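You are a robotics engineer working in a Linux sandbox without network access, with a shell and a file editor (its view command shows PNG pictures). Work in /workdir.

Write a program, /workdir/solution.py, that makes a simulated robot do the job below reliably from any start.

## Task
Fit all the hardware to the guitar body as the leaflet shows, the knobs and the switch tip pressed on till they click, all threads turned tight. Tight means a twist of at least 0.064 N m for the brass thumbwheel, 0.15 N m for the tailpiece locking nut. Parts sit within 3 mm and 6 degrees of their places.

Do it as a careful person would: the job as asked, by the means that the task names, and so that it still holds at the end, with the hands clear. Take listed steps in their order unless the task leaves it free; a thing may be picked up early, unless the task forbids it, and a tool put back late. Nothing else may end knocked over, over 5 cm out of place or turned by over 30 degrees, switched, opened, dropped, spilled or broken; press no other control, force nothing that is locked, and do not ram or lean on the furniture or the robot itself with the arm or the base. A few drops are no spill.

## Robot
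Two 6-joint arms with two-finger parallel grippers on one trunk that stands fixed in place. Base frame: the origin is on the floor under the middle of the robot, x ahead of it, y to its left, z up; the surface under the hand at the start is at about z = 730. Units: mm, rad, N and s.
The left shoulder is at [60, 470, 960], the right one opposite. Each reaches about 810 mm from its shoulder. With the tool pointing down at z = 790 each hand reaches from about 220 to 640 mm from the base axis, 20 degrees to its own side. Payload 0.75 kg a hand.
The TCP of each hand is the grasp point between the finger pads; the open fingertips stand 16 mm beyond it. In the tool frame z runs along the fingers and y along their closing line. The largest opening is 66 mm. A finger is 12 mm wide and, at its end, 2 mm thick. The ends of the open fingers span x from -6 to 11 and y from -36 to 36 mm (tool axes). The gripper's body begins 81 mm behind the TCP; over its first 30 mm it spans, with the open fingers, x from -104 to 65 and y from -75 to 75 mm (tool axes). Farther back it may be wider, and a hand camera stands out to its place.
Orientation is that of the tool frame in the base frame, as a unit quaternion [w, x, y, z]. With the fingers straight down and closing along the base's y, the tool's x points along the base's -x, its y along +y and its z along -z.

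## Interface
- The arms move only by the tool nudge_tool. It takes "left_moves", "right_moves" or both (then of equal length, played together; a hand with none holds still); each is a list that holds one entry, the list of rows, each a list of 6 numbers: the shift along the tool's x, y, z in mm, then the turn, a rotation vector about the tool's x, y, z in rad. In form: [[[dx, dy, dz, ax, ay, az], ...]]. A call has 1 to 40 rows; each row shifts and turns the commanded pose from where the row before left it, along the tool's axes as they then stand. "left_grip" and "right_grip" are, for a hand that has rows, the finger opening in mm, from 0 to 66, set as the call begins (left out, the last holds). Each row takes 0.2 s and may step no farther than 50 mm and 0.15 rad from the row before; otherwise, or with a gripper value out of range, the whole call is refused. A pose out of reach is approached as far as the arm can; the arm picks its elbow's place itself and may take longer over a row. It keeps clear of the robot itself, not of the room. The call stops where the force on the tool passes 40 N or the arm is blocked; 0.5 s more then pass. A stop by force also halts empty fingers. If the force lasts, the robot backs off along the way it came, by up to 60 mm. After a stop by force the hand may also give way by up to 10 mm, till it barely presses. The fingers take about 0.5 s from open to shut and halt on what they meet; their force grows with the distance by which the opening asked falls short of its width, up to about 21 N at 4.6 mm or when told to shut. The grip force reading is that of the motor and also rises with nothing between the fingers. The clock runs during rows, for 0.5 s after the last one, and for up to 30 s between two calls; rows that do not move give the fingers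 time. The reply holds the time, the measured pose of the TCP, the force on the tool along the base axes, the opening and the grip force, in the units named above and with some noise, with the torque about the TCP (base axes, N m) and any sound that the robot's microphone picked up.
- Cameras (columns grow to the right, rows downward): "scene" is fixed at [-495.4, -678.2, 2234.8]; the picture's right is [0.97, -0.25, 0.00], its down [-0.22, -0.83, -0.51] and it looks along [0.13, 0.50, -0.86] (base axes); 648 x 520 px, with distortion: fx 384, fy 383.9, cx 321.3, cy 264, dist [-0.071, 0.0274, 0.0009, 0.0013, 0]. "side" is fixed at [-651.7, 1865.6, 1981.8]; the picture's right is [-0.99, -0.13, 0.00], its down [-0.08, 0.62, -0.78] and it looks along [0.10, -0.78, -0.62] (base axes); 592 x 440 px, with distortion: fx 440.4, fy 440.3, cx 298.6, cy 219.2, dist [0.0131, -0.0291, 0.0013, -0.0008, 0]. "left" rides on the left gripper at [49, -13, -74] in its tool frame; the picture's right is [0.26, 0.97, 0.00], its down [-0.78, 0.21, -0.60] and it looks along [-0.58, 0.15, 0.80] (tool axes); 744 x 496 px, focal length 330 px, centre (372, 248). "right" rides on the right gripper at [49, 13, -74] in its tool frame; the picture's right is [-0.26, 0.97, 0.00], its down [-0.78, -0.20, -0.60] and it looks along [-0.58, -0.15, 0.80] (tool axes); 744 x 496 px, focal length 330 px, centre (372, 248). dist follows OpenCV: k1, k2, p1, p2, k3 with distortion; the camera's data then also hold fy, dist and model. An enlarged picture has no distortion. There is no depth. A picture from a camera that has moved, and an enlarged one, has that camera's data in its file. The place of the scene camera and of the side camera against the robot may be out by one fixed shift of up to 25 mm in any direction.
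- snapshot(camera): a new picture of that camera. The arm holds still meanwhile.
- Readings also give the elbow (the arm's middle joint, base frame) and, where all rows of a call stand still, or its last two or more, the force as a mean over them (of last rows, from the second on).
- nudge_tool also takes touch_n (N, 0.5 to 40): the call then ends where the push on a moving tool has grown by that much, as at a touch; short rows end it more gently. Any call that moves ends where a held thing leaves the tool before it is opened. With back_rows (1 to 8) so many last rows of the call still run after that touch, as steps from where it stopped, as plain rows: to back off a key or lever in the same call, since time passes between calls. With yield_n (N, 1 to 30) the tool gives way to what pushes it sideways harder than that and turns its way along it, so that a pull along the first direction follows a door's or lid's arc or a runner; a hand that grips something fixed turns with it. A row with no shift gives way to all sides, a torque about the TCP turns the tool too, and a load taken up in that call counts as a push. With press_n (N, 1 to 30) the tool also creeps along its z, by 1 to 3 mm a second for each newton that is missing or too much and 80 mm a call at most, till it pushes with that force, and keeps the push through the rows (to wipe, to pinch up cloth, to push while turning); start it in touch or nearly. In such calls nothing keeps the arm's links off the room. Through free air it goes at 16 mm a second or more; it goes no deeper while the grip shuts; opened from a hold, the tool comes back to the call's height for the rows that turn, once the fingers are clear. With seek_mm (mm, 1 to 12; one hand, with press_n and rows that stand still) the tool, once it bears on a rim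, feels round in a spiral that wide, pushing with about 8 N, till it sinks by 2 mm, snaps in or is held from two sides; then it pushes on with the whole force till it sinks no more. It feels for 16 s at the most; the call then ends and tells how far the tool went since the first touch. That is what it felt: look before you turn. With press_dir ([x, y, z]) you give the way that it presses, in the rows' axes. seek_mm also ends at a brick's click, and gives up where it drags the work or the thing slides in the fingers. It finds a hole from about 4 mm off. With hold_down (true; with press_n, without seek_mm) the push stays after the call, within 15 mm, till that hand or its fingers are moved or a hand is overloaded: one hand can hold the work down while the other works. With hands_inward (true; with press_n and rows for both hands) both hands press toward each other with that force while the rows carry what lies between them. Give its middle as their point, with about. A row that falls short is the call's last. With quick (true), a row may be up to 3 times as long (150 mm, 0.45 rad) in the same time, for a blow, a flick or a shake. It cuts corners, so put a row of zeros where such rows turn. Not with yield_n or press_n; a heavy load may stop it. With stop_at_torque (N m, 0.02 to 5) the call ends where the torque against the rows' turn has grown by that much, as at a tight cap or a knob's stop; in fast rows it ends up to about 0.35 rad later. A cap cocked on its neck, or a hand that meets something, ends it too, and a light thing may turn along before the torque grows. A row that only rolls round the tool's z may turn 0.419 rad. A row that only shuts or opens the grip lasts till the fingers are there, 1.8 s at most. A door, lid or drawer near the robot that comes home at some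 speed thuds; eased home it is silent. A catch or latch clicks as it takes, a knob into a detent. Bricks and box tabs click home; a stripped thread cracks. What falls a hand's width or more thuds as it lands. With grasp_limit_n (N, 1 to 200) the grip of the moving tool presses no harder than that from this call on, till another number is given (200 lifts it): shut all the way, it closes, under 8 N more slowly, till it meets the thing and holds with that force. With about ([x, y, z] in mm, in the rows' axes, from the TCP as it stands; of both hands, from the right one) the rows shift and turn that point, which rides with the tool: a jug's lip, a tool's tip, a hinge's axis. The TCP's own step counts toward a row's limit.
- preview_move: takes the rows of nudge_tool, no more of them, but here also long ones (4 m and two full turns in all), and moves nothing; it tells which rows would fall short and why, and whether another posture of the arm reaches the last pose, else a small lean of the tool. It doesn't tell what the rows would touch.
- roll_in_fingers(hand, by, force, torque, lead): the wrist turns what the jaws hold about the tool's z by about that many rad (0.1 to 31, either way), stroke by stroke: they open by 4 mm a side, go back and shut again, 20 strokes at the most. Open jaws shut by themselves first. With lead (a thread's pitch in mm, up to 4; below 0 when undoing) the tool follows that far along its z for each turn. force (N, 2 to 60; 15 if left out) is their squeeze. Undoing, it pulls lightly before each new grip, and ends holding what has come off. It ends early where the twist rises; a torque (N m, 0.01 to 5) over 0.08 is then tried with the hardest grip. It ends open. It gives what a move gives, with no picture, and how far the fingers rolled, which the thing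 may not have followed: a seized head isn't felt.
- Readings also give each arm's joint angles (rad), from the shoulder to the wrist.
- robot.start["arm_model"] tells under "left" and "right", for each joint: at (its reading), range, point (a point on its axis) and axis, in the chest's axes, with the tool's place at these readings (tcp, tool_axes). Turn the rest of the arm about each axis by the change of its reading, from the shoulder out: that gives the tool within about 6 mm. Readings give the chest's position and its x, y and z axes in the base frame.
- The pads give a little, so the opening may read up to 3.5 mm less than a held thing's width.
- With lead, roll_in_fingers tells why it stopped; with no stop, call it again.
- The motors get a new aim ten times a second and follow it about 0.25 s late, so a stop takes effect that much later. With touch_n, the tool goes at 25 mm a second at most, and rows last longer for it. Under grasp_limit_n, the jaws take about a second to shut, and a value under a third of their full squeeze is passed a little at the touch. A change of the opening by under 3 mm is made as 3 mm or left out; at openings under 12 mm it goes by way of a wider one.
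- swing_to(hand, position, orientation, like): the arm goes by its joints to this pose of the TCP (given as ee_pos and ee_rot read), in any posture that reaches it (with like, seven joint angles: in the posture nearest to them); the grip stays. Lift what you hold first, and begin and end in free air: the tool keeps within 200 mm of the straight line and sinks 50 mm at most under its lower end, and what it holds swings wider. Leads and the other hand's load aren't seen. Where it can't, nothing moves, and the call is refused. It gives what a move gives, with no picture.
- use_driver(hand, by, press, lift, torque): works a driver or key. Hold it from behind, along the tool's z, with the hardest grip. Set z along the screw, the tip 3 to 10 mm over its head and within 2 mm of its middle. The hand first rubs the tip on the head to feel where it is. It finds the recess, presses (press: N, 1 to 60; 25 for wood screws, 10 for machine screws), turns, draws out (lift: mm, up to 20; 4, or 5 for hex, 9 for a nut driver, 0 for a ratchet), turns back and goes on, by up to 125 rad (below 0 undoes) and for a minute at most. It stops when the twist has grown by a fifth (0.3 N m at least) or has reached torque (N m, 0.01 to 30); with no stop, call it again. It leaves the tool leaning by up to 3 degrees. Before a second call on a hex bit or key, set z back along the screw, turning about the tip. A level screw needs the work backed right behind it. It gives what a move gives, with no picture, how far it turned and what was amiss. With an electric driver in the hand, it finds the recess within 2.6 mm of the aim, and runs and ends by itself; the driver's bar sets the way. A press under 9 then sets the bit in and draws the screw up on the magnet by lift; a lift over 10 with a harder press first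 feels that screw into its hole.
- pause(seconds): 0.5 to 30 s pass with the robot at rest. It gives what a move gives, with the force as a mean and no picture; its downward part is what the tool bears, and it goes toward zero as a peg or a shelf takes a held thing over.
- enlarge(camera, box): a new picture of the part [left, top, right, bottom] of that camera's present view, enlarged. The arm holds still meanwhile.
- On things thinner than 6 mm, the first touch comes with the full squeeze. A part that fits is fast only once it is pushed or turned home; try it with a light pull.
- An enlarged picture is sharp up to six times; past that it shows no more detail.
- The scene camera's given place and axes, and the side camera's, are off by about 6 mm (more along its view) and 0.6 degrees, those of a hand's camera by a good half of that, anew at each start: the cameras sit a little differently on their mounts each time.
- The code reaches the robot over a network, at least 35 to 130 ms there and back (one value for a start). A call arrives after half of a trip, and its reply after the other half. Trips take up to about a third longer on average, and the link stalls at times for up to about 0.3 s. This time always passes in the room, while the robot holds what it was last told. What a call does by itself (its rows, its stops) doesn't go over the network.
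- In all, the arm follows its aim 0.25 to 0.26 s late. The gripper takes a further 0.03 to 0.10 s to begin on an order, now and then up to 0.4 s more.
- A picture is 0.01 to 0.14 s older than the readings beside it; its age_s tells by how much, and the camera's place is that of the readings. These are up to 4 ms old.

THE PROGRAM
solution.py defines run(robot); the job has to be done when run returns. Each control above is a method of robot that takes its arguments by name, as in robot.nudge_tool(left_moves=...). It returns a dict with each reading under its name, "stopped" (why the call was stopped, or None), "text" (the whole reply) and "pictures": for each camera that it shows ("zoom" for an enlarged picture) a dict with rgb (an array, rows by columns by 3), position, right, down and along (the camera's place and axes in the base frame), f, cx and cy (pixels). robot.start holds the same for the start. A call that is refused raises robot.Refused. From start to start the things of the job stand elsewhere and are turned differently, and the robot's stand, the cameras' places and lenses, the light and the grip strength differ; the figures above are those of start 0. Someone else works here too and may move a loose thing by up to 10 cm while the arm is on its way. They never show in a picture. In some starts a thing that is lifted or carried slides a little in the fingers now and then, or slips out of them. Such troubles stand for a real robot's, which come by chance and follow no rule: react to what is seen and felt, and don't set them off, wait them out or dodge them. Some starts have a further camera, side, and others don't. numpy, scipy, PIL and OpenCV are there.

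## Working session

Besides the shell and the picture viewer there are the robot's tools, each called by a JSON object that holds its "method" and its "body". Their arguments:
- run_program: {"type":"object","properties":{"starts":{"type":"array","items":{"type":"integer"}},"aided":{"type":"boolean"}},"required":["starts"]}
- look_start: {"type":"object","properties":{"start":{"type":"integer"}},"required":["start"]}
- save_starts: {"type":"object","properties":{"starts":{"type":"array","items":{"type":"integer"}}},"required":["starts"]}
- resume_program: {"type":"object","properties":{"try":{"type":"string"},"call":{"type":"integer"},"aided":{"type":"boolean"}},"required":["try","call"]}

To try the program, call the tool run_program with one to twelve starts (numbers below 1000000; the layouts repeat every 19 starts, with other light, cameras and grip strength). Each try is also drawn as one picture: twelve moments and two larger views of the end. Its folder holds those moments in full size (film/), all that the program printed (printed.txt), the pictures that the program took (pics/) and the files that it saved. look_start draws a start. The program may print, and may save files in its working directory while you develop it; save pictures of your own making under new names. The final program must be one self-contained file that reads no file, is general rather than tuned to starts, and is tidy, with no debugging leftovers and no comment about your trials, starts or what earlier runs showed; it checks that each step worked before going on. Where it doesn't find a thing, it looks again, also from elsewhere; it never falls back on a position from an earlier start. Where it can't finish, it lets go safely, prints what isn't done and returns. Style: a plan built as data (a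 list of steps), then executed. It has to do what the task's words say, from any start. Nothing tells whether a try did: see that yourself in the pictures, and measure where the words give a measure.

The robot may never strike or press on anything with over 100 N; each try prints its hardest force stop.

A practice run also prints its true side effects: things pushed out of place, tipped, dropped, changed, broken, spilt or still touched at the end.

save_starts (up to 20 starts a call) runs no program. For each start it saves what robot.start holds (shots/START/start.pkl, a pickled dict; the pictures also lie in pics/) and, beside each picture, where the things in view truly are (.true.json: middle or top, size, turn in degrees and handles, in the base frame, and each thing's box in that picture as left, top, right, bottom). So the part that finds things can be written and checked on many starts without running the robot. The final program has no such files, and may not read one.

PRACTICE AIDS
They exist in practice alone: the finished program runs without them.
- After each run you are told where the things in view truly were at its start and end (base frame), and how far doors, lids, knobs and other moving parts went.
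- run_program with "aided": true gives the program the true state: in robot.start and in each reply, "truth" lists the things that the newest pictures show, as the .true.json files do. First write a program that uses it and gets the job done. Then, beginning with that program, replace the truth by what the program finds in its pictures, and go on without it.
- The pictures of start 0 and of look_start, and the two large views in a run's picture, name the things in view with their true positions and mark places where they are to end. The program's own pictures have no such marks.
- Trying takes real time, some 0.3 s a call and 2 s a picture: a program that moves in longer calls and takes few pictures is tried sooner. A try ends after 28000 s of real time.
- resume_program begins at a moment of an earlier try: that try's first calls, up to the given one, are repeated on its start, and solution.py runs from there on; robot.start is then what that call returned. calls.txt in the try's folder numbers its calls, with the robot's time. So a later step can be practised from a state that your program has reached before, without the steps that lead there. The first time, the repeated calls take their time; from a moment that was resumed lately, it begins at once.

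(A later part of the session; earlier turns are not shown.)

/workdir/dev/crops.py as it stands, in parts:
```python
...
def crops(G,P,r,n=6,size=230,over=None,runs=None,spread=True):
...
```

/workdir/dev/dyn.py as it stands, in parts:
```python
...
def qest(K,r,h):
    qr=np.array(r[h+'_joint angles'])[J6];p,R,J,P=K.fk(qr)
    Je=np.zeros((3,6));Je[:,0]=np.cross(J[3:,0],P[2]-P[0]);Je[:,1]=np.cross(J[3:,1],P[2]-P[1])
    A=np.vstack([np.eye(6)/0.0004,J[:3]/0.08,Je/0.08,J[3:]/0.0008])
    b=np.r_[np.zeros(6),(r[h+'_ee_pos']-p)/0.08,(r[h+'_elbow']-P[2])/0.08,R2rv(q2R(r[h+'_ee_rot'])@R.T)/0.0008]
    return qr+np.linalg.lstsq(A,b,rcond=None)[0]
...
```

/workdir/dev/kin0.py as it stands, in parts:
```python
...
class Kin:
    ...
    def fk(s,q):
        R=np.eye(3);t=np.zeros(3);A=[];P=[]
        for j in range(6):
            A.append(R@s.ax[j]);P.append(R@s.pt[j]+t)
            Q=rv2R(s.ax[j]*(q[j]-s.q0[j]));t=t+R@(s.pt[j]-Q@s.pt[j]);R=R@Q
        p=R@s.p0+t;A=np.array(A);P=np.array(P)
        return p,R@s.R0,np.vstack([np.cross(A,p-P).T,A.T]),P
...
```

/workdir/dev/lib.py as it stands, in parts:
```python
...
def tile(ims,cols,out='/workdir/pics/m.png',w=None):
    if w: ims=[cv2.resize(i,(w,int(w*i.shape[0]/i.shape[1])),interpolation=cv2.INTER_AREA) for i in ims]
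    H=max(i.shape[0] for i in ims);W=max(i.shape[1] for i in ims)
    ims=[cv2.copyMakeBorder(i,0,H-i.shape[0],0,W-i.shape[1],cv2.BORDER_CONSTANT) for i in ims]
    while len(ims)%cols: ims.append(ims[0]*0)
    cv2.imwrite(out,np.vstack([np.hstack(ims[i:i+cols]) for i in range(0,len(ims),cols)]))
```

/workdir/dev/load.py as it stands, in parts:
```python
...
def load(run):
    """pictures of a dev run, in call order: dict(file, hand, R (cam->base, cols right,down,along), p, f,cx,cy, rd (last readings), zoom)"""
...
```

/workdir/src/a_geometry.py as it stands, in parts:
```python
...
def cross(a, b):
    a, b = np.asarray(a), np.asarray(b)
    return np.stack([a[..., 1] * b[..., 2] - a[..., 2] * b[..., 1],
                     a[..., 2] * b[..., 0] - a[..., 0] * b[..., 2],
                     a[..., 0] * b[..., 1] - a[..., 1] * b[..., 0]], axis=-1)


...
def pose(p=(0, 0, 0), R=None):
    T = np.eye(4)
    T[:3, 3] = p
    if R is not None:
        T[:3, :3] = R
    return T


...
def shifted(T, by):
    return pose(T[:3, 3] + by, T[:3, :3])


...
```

View /workdir/pics/m.png

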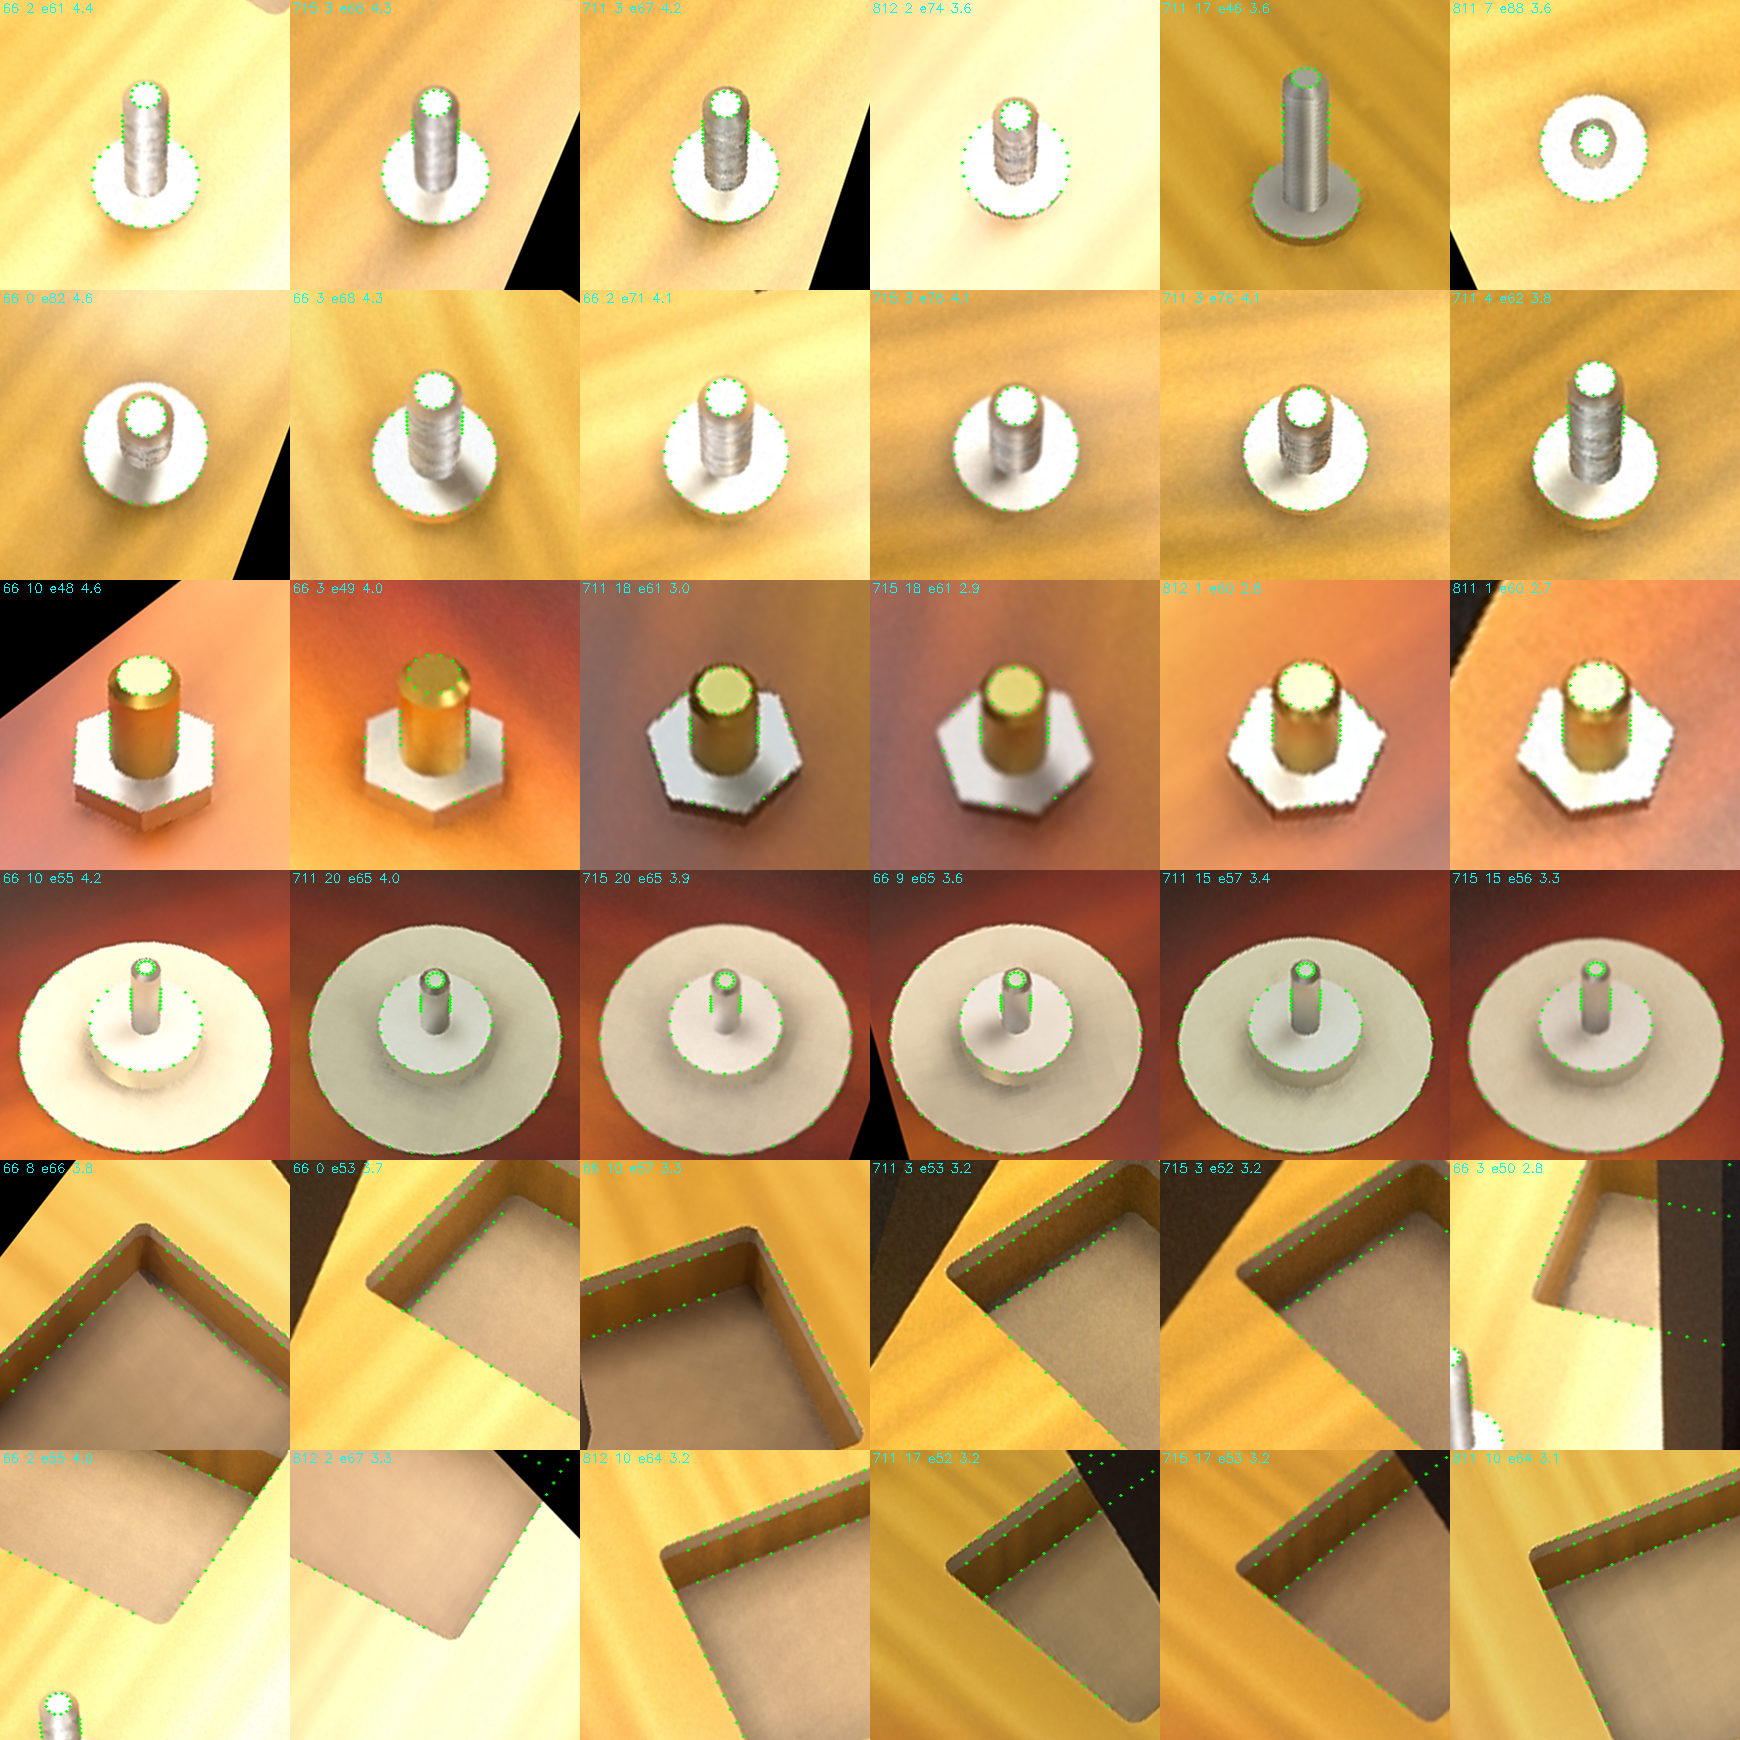

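```bash
cd /workdir/dev
cat > ke.py <<'E'
from gm2 import *
from scipy.optimize import least_squares
D,G=pickle.load(open('D2.pkl','rb'))
def camT(g,th,sh):
    q=g['q'];p,R,J,P=g['K'].fk(q)
    lev=np.array([np.cross(J[3:,j],(p+P[4])/2-P[j])[2] for j in range(6)])/300
    lev[1]=np.cross(J[3:,1],0.3*p+0.4*P[4]+0.3*P[2]-P[1])[2]/300
    p,R,J,P=g['K'].fk(q+th[:6]+sh[:6]*lev)
    return shifted(pose(p,R)@pose(sh[6:9]+th[12:15])@g['mount']@pose((0,0,0),rot(th[6:9])),-O+th[9:12]+sh[9:12])
keys=sorted({(g['run'].split('_')[1],g['h']) for g in G})
SG=np.r_[[.02,.02,.02,.05,.05,.05],[.005]*3,[1,1,1],[.3,.3,.3]];SS=np.r_[[1e-5,.05,.05,.05,.05,1e-5],[5,5,5],[3,3,3]]
for g in G: g['L']=np.linalg.cholesky(np.linalg.inv(g['cov']+np.diag([.3,.3,.3,.001,.001,.001])**2)).T;g['k']=keys.index((g['run'].split('_')[1],g['h']))
def res(x,raw=False):
    sh=x[:12];th=x[12:].reshape(-1,15);r=[gap(camT(g,th[g['k']],sh),g['T']) for g in G]
    if raw: return np.array(r)
    return np.concatenate([g['L']@e for g,e in zip(G,r)]+[sh/SS,(th/SG).ravel()])
x=np.zeros(12+15*len(keys))
sp=np.zeros((6*len(G)+len(x),len(x)));sp[6*len(G):]=np.eye(len(x));sp[:,:12]=1
for i,g in enumerate(G): sp[6*i:6*i+6,12+15*g['k']:27+15*g['k']]=1
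s=least_squares(res,x,jac_sparsity=sp,loss='soft_l1',x_scale=np.r_[SS,np.tile(SG,len(keys))],max_nfev=25,tr_options=dict(maxiter=2000,atol=1e-12,btol=1e-12));x=s.x
print('flex deg',np.degrees(x[:6]),'tool shift',x[6:9],'base',x[9:12])
r=res(x,1);r[:,3:]*=1000
for k,key in enumerate(keys):
    th=x[12:].reshape(-1,15)[k];m=[g['k']==k for g in G];print(key,np.degrees(th[:9]),th[9:],'rms',np.sqrt((r[m]**2).mean(0)))
for g,e in list(zip(G,r))[:32]: print(g['run'],g['g'],e,np.sqrt(np.diag(g['cov']))[:3])
E
time python3 ke.py
```

```text
flex deg [ 0.    0.02  0.25 -0.49 -0.06 -0.  ] tool shift [ 1.25  0.02 -0.26] base [-0.72  0.66  0.2 ]
('start11', 'left') [-1.14 -0.21  0.3   3.65 -2.07  3.15  0.07 -0.03  0.01] [-5.72  2.17 -0.06 -0.11 -0.04 -0.03] rms [0.36 0.27 0.52 1.16 1.61 1.42]
('start11', 'right') [ 0.14  0.14  0.09 -0.22 -0.61  0.46 -0.    0.05  0.06] [-1.67 -1.11 -0.45 -0.04 -0.02  0.03] rms [0.71 0.98 0.49 4.29 1.94 1.34]
('start12', 'left') [ 0.83  0.31  0.27 -2.5  -0.27 -0.57 -0.25 -0.07  0.06] [ 0.18 -2.13  0.44 -0.21 -0.04  0.01] rms [0.67 1.24 0.51 4.15 0.86 2.5 ]
('start12', 'right') [ 0.82  0.08  0.16 -2.26  0.31 -1.68 -0.1   0.08 -0.09] [ 2.18  0.59 -0.63  0.    0.14  0.09] rms [0.33 0.17 0.36 1.92 1.49 1.75]
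('start15', 'left') [-0.08 -0.01  0.    0.41  0.15  0.16 -0.22 -0.18 -0.15] [ 0.03 -1.04 -0.57  0.06  0.    0.03] rms [0.27 0.33 0.18 0.62 0.86 1.83]
('start15', 'right') [ 0.53  0.36 -0.08 -2.27  0.44  0.62 -0.01  0.14  0.14] [ 0.19  1.83  0.39  0.06 -0.01 -0.06] rms [0.29 1.09 0.24 3.11 2.03 2.1 ]
('start6', 'left') [-0.22 -0.35  0.94  0.73  1.01  0.67 -0.04 -0.02 -0.03] [ 7.5  -0.77  0.31  0.15 -0.02 -0.03] rms [1.33 0.9  0.38 3.06 5.78 3.23]
('start6', 'right') [ 1.5   0.07  0.3  -4.14 -0.55 -3.13  0.01  0.14  0.07] [-0.62  1.15  0.52  0.06  0.01 -0.04] rms [0.31 1.6  0.5  7.32 2.41 1.93]
008_start11 0 [ 0.87  0.16 -0.04 -0.23  0.47  2.9 ] [0.27 0.13 0.11]
008_start11 1 [ 0.24  0.09  0.15 -2.13  0.37 -0.79] [0.17 0.08 0.08]
008_start11 2 [ 0.01  0.28 -0.01  0.5  -0.01  0.38] [0.12 0.06 0.05]
008_start11 3 [-0.23  0.69  0.01  0.15  1.34 -1.68] [0.27 0.18 0.11]
008_start11 4 [ 0.16 -0.01 -1.23  0.23  1.7  -2.19] [0.24 0.17 0.09]
008_start11 5 [ 0.01  0.13  0.07  0.52 -0.21 -0.11] [0.24 0.27 0.14]
008_start11 6 [ 0.3   0.03  0.35 -2.37  0.87  0.17] [0.13 0.22 0.13]
008_start11 7 [ 0.13  0.25  0.04 -1.1   0.17  2.76] [0.08 0.15 0.04]
008_start11 8 [ 0.01  0.16 -0.13  0.57 -0.35 -0.  ] [0.22 0.11 0.1 ]
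008_start11 9 [-0.77  0.22 -0.85 -0.88 -2.24  0.49] [0.22 0.14 0.1 ]
008_start11 10 [ 0.21 -0.01  0.13  0.01  0.23 -0.97] [0.16 0.08 0.08]
008_start11 11 [-0.91 -0.4  -0.6   2.98 -3.22  0.06] [0.38 0.3  0.18]
008_start11 12 [-0.1  -0.15  0.18  1.91 -2.55 -0.56] [0.15 0.16 0.09]
008_start11 13 [ 0.03 -0.33 -0.35  2.24 -0.11  0.85] [0.12 0.25 0.11]
008_start11 14 [ 0.67  0.17  0.9  -2.67  3.57  1.76] [0.15 0.11 0.11]
008_start11 15 [-0.13 -0.26 -0.35  0.26  0.35 -0.55] [0.11 0.17 0.07]
008_start12 0 [-0.02 -0.75 -0.25  2.29  0.8  -2.52] [0.19 0.1  0.11]
008_start12 1 [-0.32  0.06 -0.89  0.3  -0.31  0.56] [0.13 0.07 0.08]
008_start12 2 [ 0.67 -0.54 -0.01  0.88  0.01 -0.53] [0.12 0.05 0.06]
008_start12 3 [-1.67  0.23  0.01 -0.91 -1.36 -0.41] [0.24 0.19 0.11]
008_start12 4 [ 0.16 -0.22  0.75  0.19 -0.38  0.2 ] [0.29 0.27 0.12]
008_start12 5 [ 0.17  0.33  0.33 -0.32  0.86 -0.79] [0.24 0.23 0.12]
008_start12 6 [ 0.39 -0.05 -0.41 -0.33 -0.13  3.71] [0.09 0.13 0.09]
008_start12 7 [ -0.27   3.34   0.59 -11.44  -1.58   5.34] [0.15 0.31 0.07]
008_start12 8 [ 0.26 -0.13  0.77  4.47  3.26  0.12] [0.19 0.1  0.1 ]
008_start12 9 [-0.68  0.02 -0.42  1.16 -0.79 -0.07] [0.2  0.13 0.09]
008_start12 10 [ 0.17  0.24  0.17 -0.1  -0.07 -0.3 ] [0.14 0.07 0.08]
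008_start12 11 [-0.48 -0.24  0.03  0.01  0.75  0.58] [0.35 0.27 0.16]
008_start12 12 [ 0.17  0.21 -0.27 -1.41 -1.86  0.84] [0.23 0.22 0.11]
008_start12 13 [ 0.07  0.2  -0.01 -1.56  0.72  1.91] [0.13 0.25 0.11]
008_start12 14 [ 0.08 -0.1  -0.31  0.04 -0.82 -1.5 ] [0.12 0.11 0.08]
008_start12 15 [ 0.21  0.09  0.25 -1.92  1.09 -4.16] [0.11 0.16 0.08]
real	0m19.783s
user	0m19.744s
sys	0m0.158s
```

```bash
cd /workdir/dev; python3 - <<'E'
import json,glob
seen={}
for s in (6,11,12):
  for f in glob.glob(f'/workdir/shots/{s}/pics/*.true.json'):
    d=json.load(open(f))
    L=d if isinstance(d,list) else d.get('things',d)
    for t in L:
        k=(s,t['name'],tuple(t.get('middle',t.get('top'))))
        if k not in seen: seen[k]=t
for k,t in sorted(seen.items()):
    if k[0]==11: print({a:b for a,b in t.items() if a!='box'})
E
cat > c3.py <<'E'
from gm2 import *
from crops import crops
D,G=pickle.load(open('D2.pkl','rb'));ims=[]
for P,r in(((33,288,10),18),((83,290,13),52),((129,290,15),58),((101,-258,10),55)):
    ims+=crops(G,np.array(P,float),r,4,size=440)
tile(ims,4)
E
python3 c3.py
```

```text
Traceback (most recent call last):
  File "<stdin>", line 8, in <module>
TypeError: 'NoneType' object is not iterable
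```

View /workdir/pics/m.png

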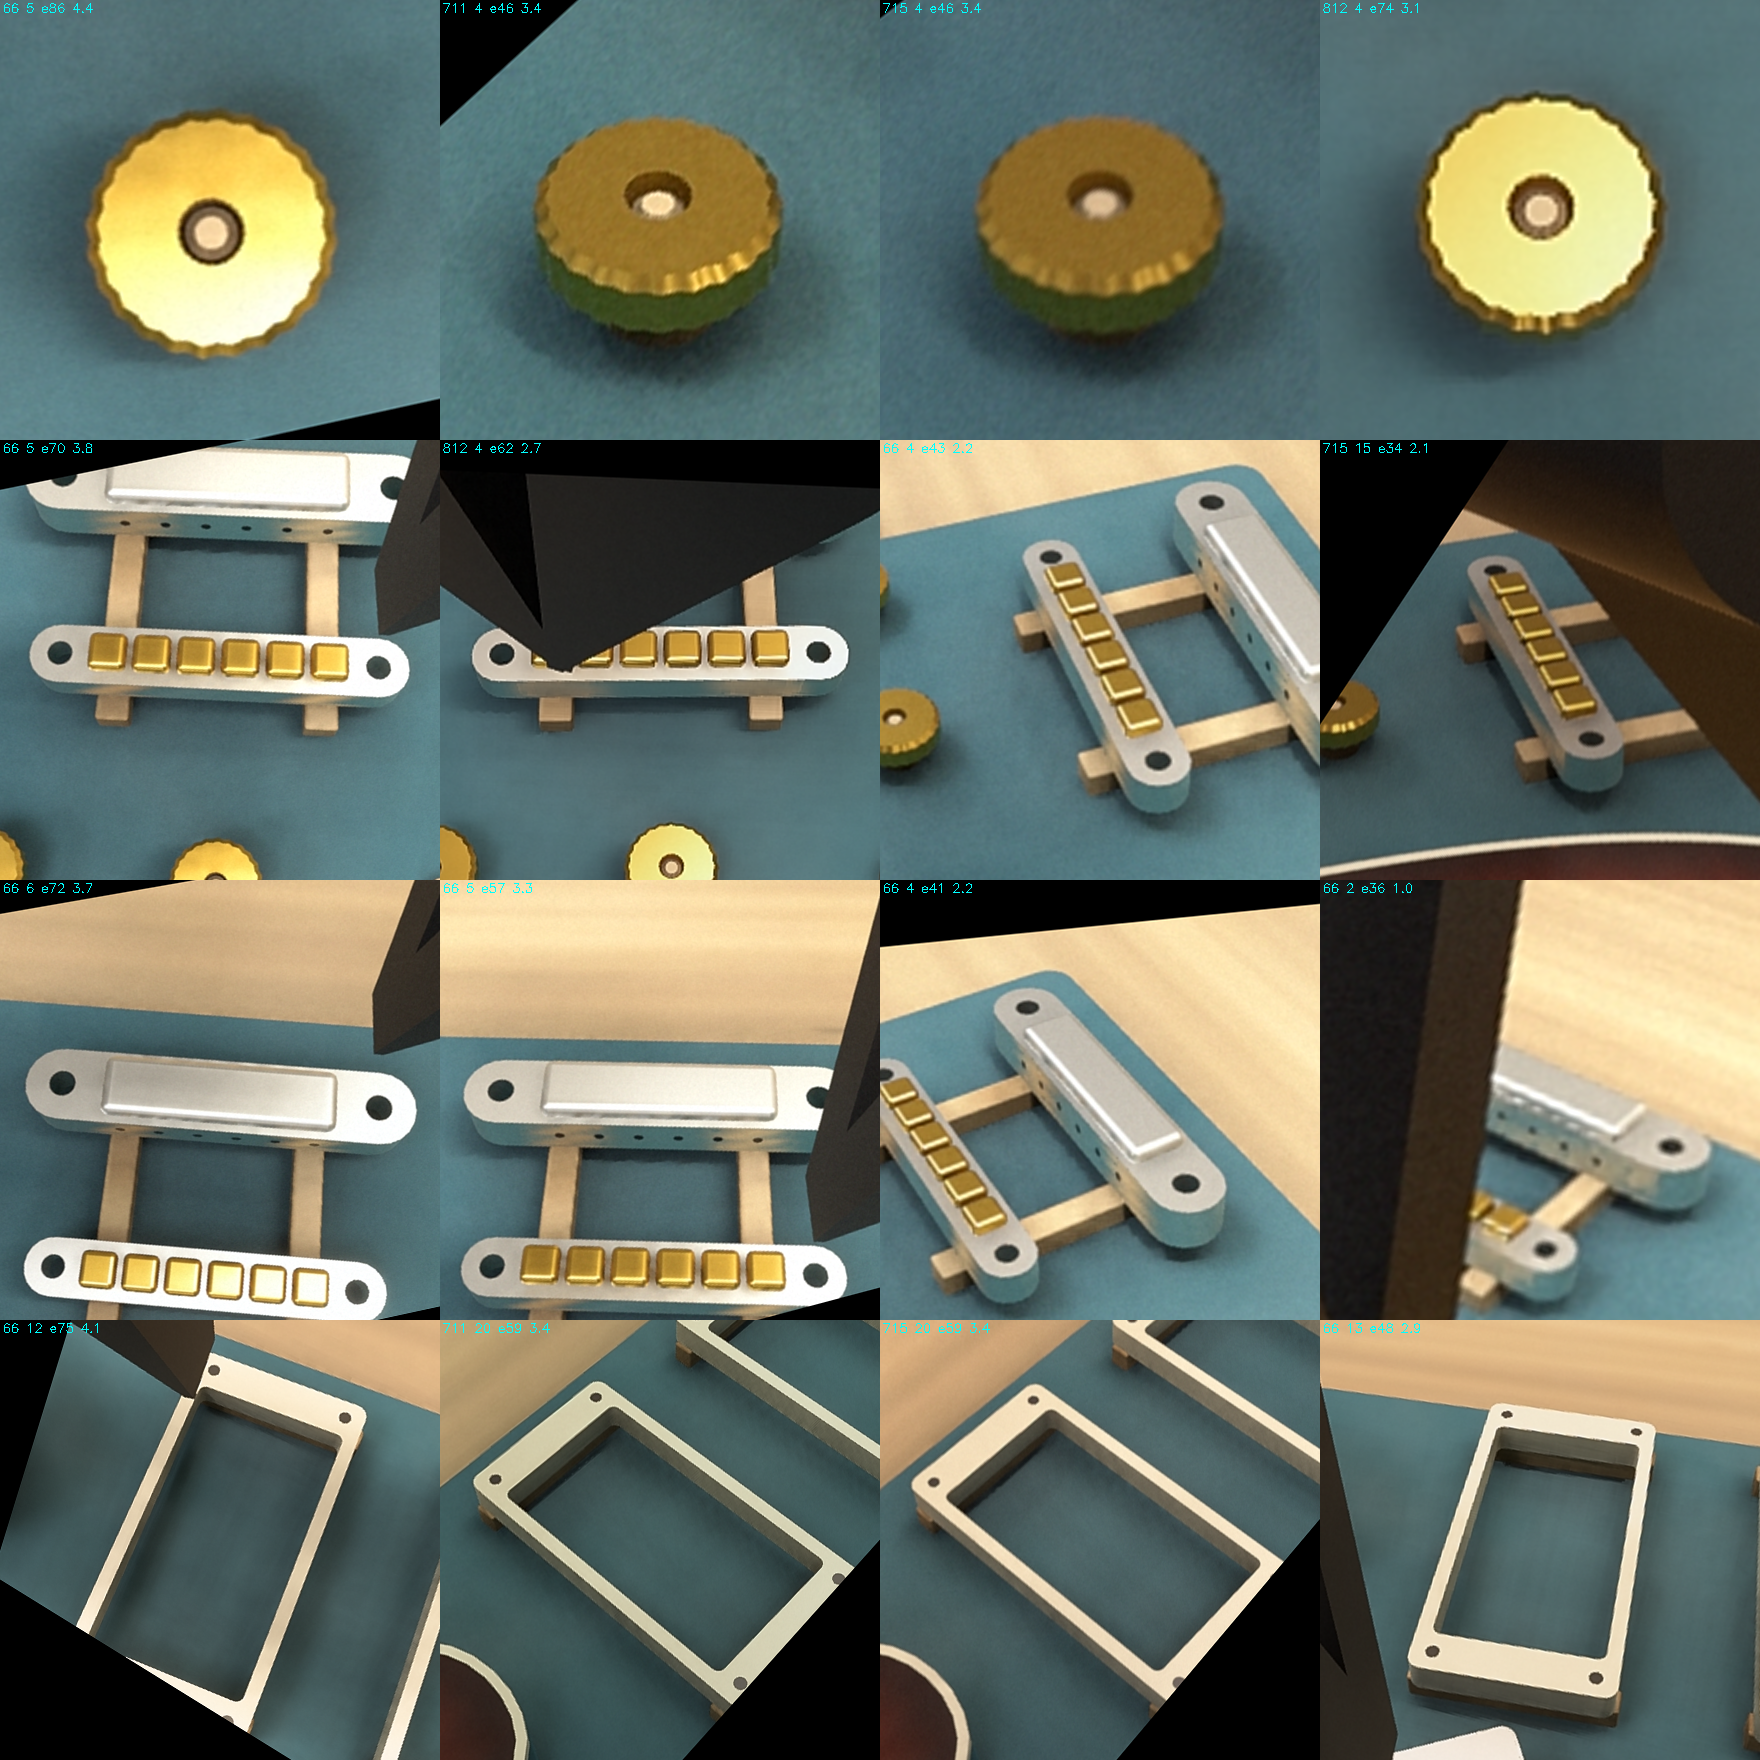

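```bash
cd /workdir/dev; head -c 700 /workdir/shots/11/pics/000_scene.true.json; echo; cat > truth.py <<'E'
import json,glob,numpy as np
def truth(s):
    seen={}
    for f in glob.glob(f'/workdir/shots/{s%19}/pics/*.true.json'):
        d=json.load(open(f));L=d if isinstance(d,list) else [v for v in d.values() if isinstance(v,list)][0]
        for t in L:
            key=[k for k in t if 'mid' in k or 'top' in k or 'cent' in k][0]
            seen[(t['name'],tuple(t[key]))]=t
    return seen
if __name__=='__main__':
    for s in(6,11,12,15):
        print(s,'; '.join('%s %s'%(k[0].split()[0][:5]+k[0].split()[-1],(np.array(k[1])-[449,0,739]).round().astype(int).tolist()) for k in sorted(truth(s)) if any(w in k[0] for w in('nut','knob','tip','shim','nickel pickup'))))
E
python3 truth.py
```

```text
{"time_s": 0.0, "things": [{"name": "maple pickup shim", "centre": [371.0, -271.0, 743.0], "size": [37.0, 69.0, 8.0], "yaw": -177.0, "tilt": 0, "foot_top_z": [739.0, 747.0], "box": [447, 363, 461, 382]}, {"name": "nickel pickup", "centre": [440.0, -258.0, 749.0], "size": [38.0, 70.0, 20.0], "yaw": -90.0, "tilt": 0, "foot_top_z": [739.0, 759.0], "box": [461, 362, 483, 374]}, {"name": "pickup surround", "centre": [550.0, -258.0, 750.0], "size": [46.0, 90.0, 8.0], "yaw": -90.0, "tilt": 0, "foot_top_z": [746.0, 754.0], "box": [487, 361, 513, 374]}, {"name": "maple pickup shim", "centre": [328.0, -366.0, 743.0], "size": [37.0, 69.0, 8.0], "yaw": 129.0, "tilt": 0, "foot_top_z": [739.0, 747.0], "bo
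6 blackknob [-76, 388, -2]; blackknob [31, 388, -2]; mapleshim [-98, -361, 4]; mapleshim [-91, -273, 4]; nickepickup [2, -388, 6]; nickepickup [4, -260, 10]; tailpnut [-19, 276, 6]; tailpnut [-6, 332, 6]; whiteknob [-180, 215, 3]; whiteknob [-147, 340, 7]
11 blackknob [-180, 97, 3]; blackknob [-43, 235, 7]; mapleshim [-121, -366, 4]; mapleshim [-78, -271, 4]; nickepickup [-9, -258, 10]; nickepickup [5, -358, 10]; tailpnut [-19, 276, 6]; tailpnut [-10, 349, 6]; whiteknob [-134, 342, 7]; whiteknob [-99, 232, 7]
12 blackknob [-167, 320, 7]; blackknob [-115, 239, 7]; mapleshim [-153, -384, 1]; mapleshim [-122, -267, 4]; nickepickup [-14, -373, 9]; nickepickup [-9, -258, 10]; tailpnut [-17, 306, 6]; tailpnut [-15, 352, 6]; whiteknob [-180, 247, 3]; whiteknob [-47, 256, 7]
15 blackknob [-111, 390, -2]; blackknob [-49, 230, 7]; mapleshim [-102, -378, 3]; mapleshim [-96, -241, 4]; nickepickup [-9, -334, 10]; nickepickup [-9, -258, 10]; tailpnut [-19, 276, 6]; tailpnut [-19, 328, 6]; whiteknob [-105, 315, 7]; whiteknob [-56, 390, -2]
```

```bash
cd /workdir/dev; cat > c3.py <<'E'
from gm2 import *
from crops import crops
D,G=pickle.load(open('D2.pkl','rb'));ims=[]
R6=('006_start6',);R11=('007_start11','008_start11');R12=('008_start12',);R15=('007_start15',)
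for P,r,runs,n in(((-19,276,6),16,None,4),((-6,332,6),16,R6,2),((-43,235,7),20,R11,2),((-99,232,7),20,R11,2),((-180,215,3),20,R6,1),((-180,247,3),20,R12,1),((-9,-258,10),48,None,3),((-78,-271,4),48,R11,2),((-153,-384,1),48,R12,1),((25,236,7),16,None,2),((-115,239,7),20,R12,2),((-14,-373,9),48,R12,2)):
    ims+=crops(G,np.array(P,float),r,n,size=300,runs=runs)
tile(ims,6)
E
python3 c3.py
```

```text
(no output)
```

View /workdir/pics/m.png

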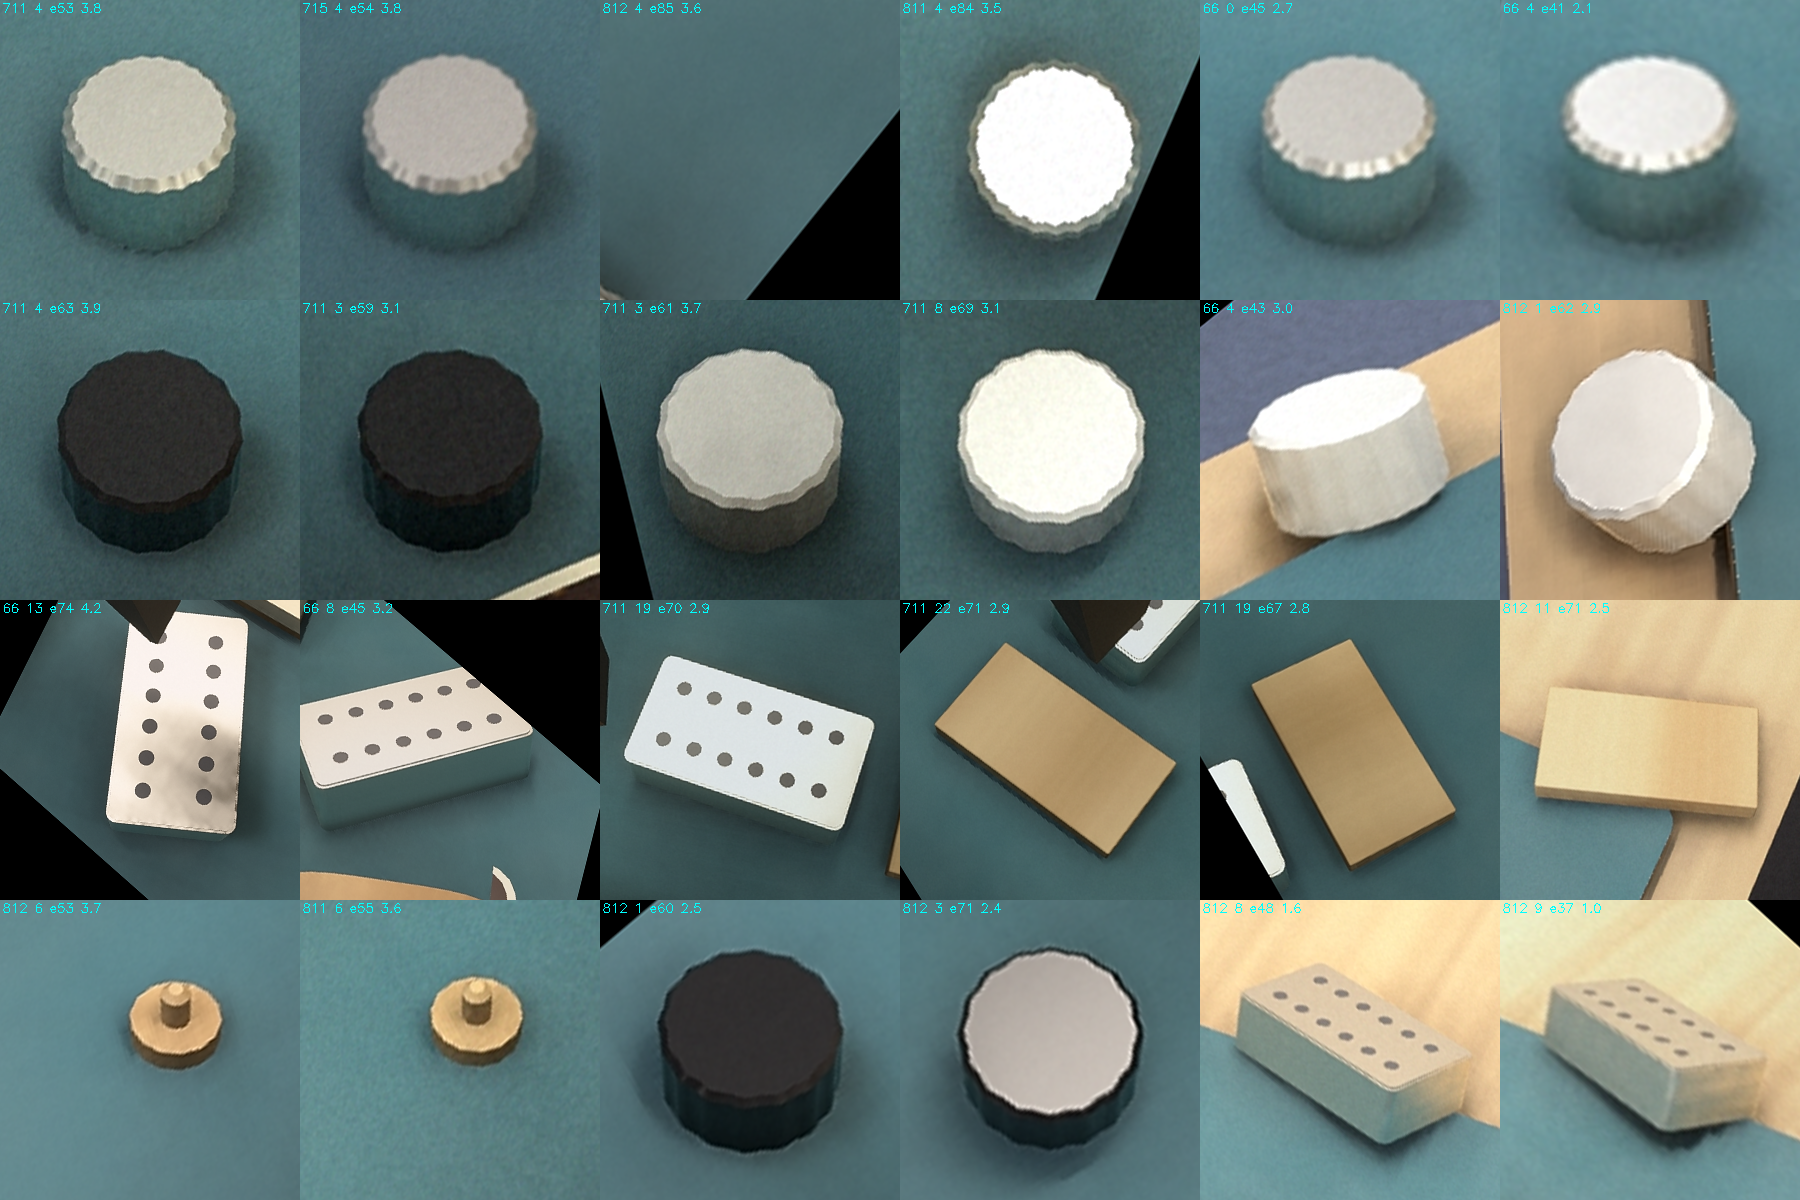

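```bash
cd /workdir/dev; python3 - <<'E'
from dyn import *
from truth import truth
np.set_printoptions(precision=3,suppress=True,linewidth=200)
for run in ('008_start11','008_start12'):
    V,L=load(run)
    for h in ('left','right'):
        m=L[0][2]['arm_model'][h];K=Kin(m,np.array([0,0,960.]));p,R,J,P=K.fk(np.zeros(6))
        if run=='008_start11': print(h,'range',np.array(m['range']).tolist(),'\nP',P.round(2).tolist(),'\nA',J[3:].T.round(3).tolist(),'\n',p,R.round(3).tolist())
        else: print(P.round(2).tolist())
    K=Kin(L[0][2]['arm_model']['left'],np.array([0,0,960.]));X=[];Y=[]
    for e in L:
        r=e[2]
        if 'qc' in r:
            q=qest(K,r,'left');J=K.fk(q)[2];Y.append(J.T@np.r_[np.array(r['left_contact_force'])/1000,r['left_wrist_torque']]);X.append(r['qc']-q)
    X=np.array(X);Y=np.array(Y)
    for j in range(6):
        a=np.polyfit(X[:,j],Y[:,j],1);print(j,'K',a[0].round(2),'zero at mrad',(-a[1]/a[0]*1000).round(1),'res',(Y[:,j]-np.polyval(a,X[:,j])).std().round(3),'range',Y[:,j].min().round(2),Y[:,j].max().round(2))
print(L[5][2]['text'] if 'text' in L[5][2] else '');print(L[-1][2]['text'])
for s in range(19):
    T=truth(s);g=[k[1] for k in T if 'guitar' in k[0] and 'body' in k[0]]
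    print(s,g,[(k[0][:12],k[1],t['size'],t['yaw'],t['tilt'],t['foot_top_z']) for k,t in T.items() if 'leaf' in k[0] or 'card' in k[0] or 'sheet' in k[0]])
print({k[0] for s in range(19) for k in truth(s)})
E
```

```text
left range [[-3.05433, 3.05433], [-1.81514, 1.22173], [0.0, 0.0], [0.03491, 3.10669], [-3.05433, 3.05433], [-1.8326, 2.19911], [-3.05433, 3.05433]] 
P [[60.0, 470.0, 912.0], [60.0, 470.0, 960.0], [119.58, 469.99, 1260.01], [119.55, 469.97, 1459.96], [119.53, 469.98, 1559.97], [119.54, 469.99, 1664.8]] 
A [[0.0, 0.0, -1.0], [-0.0, 1.0, 0.0], [-0.0, 1.0, -0.0], [0.0, -0.0, -1.0], [-0.0, 1.0, 0.0], [0.0, -0.0, -1.0]] 
 [ 119.441  470.    1759.715] [[1.0, 0.001, -0.001], [-0.001, 1.0, 0.0], [0.001, -0.0, 1.0]]
right range [[-3.05433, 3.05433], [-1.81514, 1.22173], [0.0, 0.0], [0.03491, 3.10669], [-3.05433, 3.05433], [-1.8326, 2.19911], [-3.05433, 3.05433]] 
P [[60.0, -470.0, 911.9], [60.0, -470.0, 960.0], [119.56, -470.05, 1260.01], [119.58, -469.97, 1459.97], [119.6, -470.02, 1560.0], [119.64, -470.04, 1664.74]] 
A [[0.0, 0.0, 1.0], [0.0, 1.0, 0.0], [0.0, 1.0, -0.0], [0.0, -0.0, 1.0], [0.0, 1.0, -0.0], [0.0, 0.0, 1.0]] 
 [ 119.585 -469.97  1759.663] [[1.0, -0.001, -0.001], [0.001, 1.0, 0.0], [0.001, -0.0, 1.0]]
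0 K -36.6 zero at mrad 0.0 res 0.261 range -0.85 0.94
1 K -62.62 zero at mrad -5.6 res 0.889 range -1.67 2.72
2 K -131.96 zero at mrad 10.0 res 1.678 range -3.6 3.99
3 K -17.1 zero at mrad 6.6 res 0.15 range -0.37 0.45
4 K -60.58 zero at mrad -8.0 res 1.293 range -2.73 2.42
5 K -11.47 zero at mrad -2.7 res 0.06 range -0.16 0.18
[[60.0, 470.0, 912.0], [60.0, 470.0, 960.0], [119.58, 470.0, 1259.97], [119.47, 469.99, 1459.88], [119.47, 469.99, 1559.89], [119.4, 469.99, 1664.71]]
[[60.0, -470.0, 911.9], [60.0, -470.0, 960.0], [119.48, -469.99, 1259.99], [119.47, -470.04, 1460.05], [119.56, -469.99, 1560.03], [119.51, -470.0, 1664.75]]
0 K -44.76 zero at mrad -0.2 res 0.258 range -0.79 0.96
1 K -60.24 zero at mrad -8.0 res 0.875 range -1.8 2.76
2 K -156.03 zero at mrad 9.0 res 1.624 range -3.65 3.56
3 K -24.13 zero at mrad -4.1 res 0.165 range -0.44 0.49
4 K -54.61 zero at mrad -10.8 res 1.325 range -2.87 2.29
5 K -13.32 zero at mrad -0.2 res 0.068 range -0.17 0.18
2.00 times; it has an f, cx and cy of its own
t: 285.1
left_ee_pos: [446.8, 155.1, 863.1]
left_ee_rot: [0.003, -0.008, 1.0, 0.012]
left_contact_force: [1.6, -0.1, -1.6]
left_mean force: [-0.09, 0.25, -2.02]
left_wrist_torque: [-0.04, -0.03, -0.03]
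left_gripper_width: 0.0
left_gripper_force: 17.5
left_joint angles: [0.693, 0.613, 0.0, 1.326, -0.024, 1.213, 0.717]
left_elbow: [229.8, 328.9, 1171.1]
right_ee_pos: [324.4, -379.0, 1000.2]
right_ee_rot: [0.0, 0.001, 1.0, 0.007]
right_contact_force: [-0.2, 0.7, 0.7]
right_mean force: [-0.07, -0.06, -0.09]
right_wrist_torque: [0.03, 0.02, 0.0]
right_gripper_width: 0.0
right_gripper_force: 16.6
right_joint angles: [0.321, -0.243, 0.0, 2.033, 0.014, 1.347, 0.319]
right_elbow: [47.1, -474.1, 1265.9]
chest position: [0.0, 0.0, 959.9]
chest axes: [[1.0, 0.0, 0.0], [0.0, 1.0, 0.0], [0.0, 0.0, 1.0]]
0 [] []
1 [] []
2 [] []
3 [] []
4 [(449.0, 50.0, 771.0)] []
5 [] []
6 [] []
7 [] []
8 [] []
9 [] []
10 [] []
11 [] []
12 [] []
13 [] []
14 [] []
15 [] []
16 [] []
17 [] []
18 [] []
{'teal job board', 'white volume knob', 'sunburst guitar body', 'pickup surround', 'maple pickup shim', 'nickel pickup', 'black tone knob', 'tailpiece locking nut', 'six-saddle bridge', 'tailpiece bar', 'switch tip', 'brass thumbwheel'}
```

```bash
cd /workdir/dev; cat > c4.py <<'E'
from gm2 import *
from truth import truth
C={0:(449,-50),2:(499,0),3:(549,0),8:(549,0),9:(549,0),5:(499,-50),7:(449,100),13:(499,100),16:(499,50),17:(549,100),1:(449,50),4:(449,50),10:(449,50),14:(449,50),18:(449,50),6:(449,0),11:(449,0),12:(449,0),15:(449,0)}
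if __name__=='__main__':
  ims=[]
  for s in range(19):
    c=json.load(open(f'/workdir/shots/{s}/pics/000_scene.json'));im=cv2.imread(f'/workdir/shots/{s}/pics/000_scene.png')
    R=np.array([c['right'],c['down'],c['along']]);Km=np.array([[c['f'],0,c['cx']],[0,c.get('fy',c['f']),c['cy']],[0,0,1]])
    X,Y=np.meshgrid(np.arange(-250,480,2.),np.arange(560,-560,-2.));P=np.stack([X+C[s][0],Y+C[s][1],X*0+735],-1).reshape(-1,3)
    uv=cv2.projectPoints((P-c['position'])@R.T,np.zeros(3),np.zeros(3),Km,np.array(c.get('dist',[0]*5),float))[0].reshape(*X.shape,2).astype('f4')
    o=cv2.remap(im,uv[...,0],uv[...,1],cv2.INTER_CUBIC);cv2.putText(o,str(s),(4,20),0,0.7,(0,255,0),2);ims.append(o)
  tile(ims,7,w=270)
E
python3 c4.py
```

```text
(no output)
```

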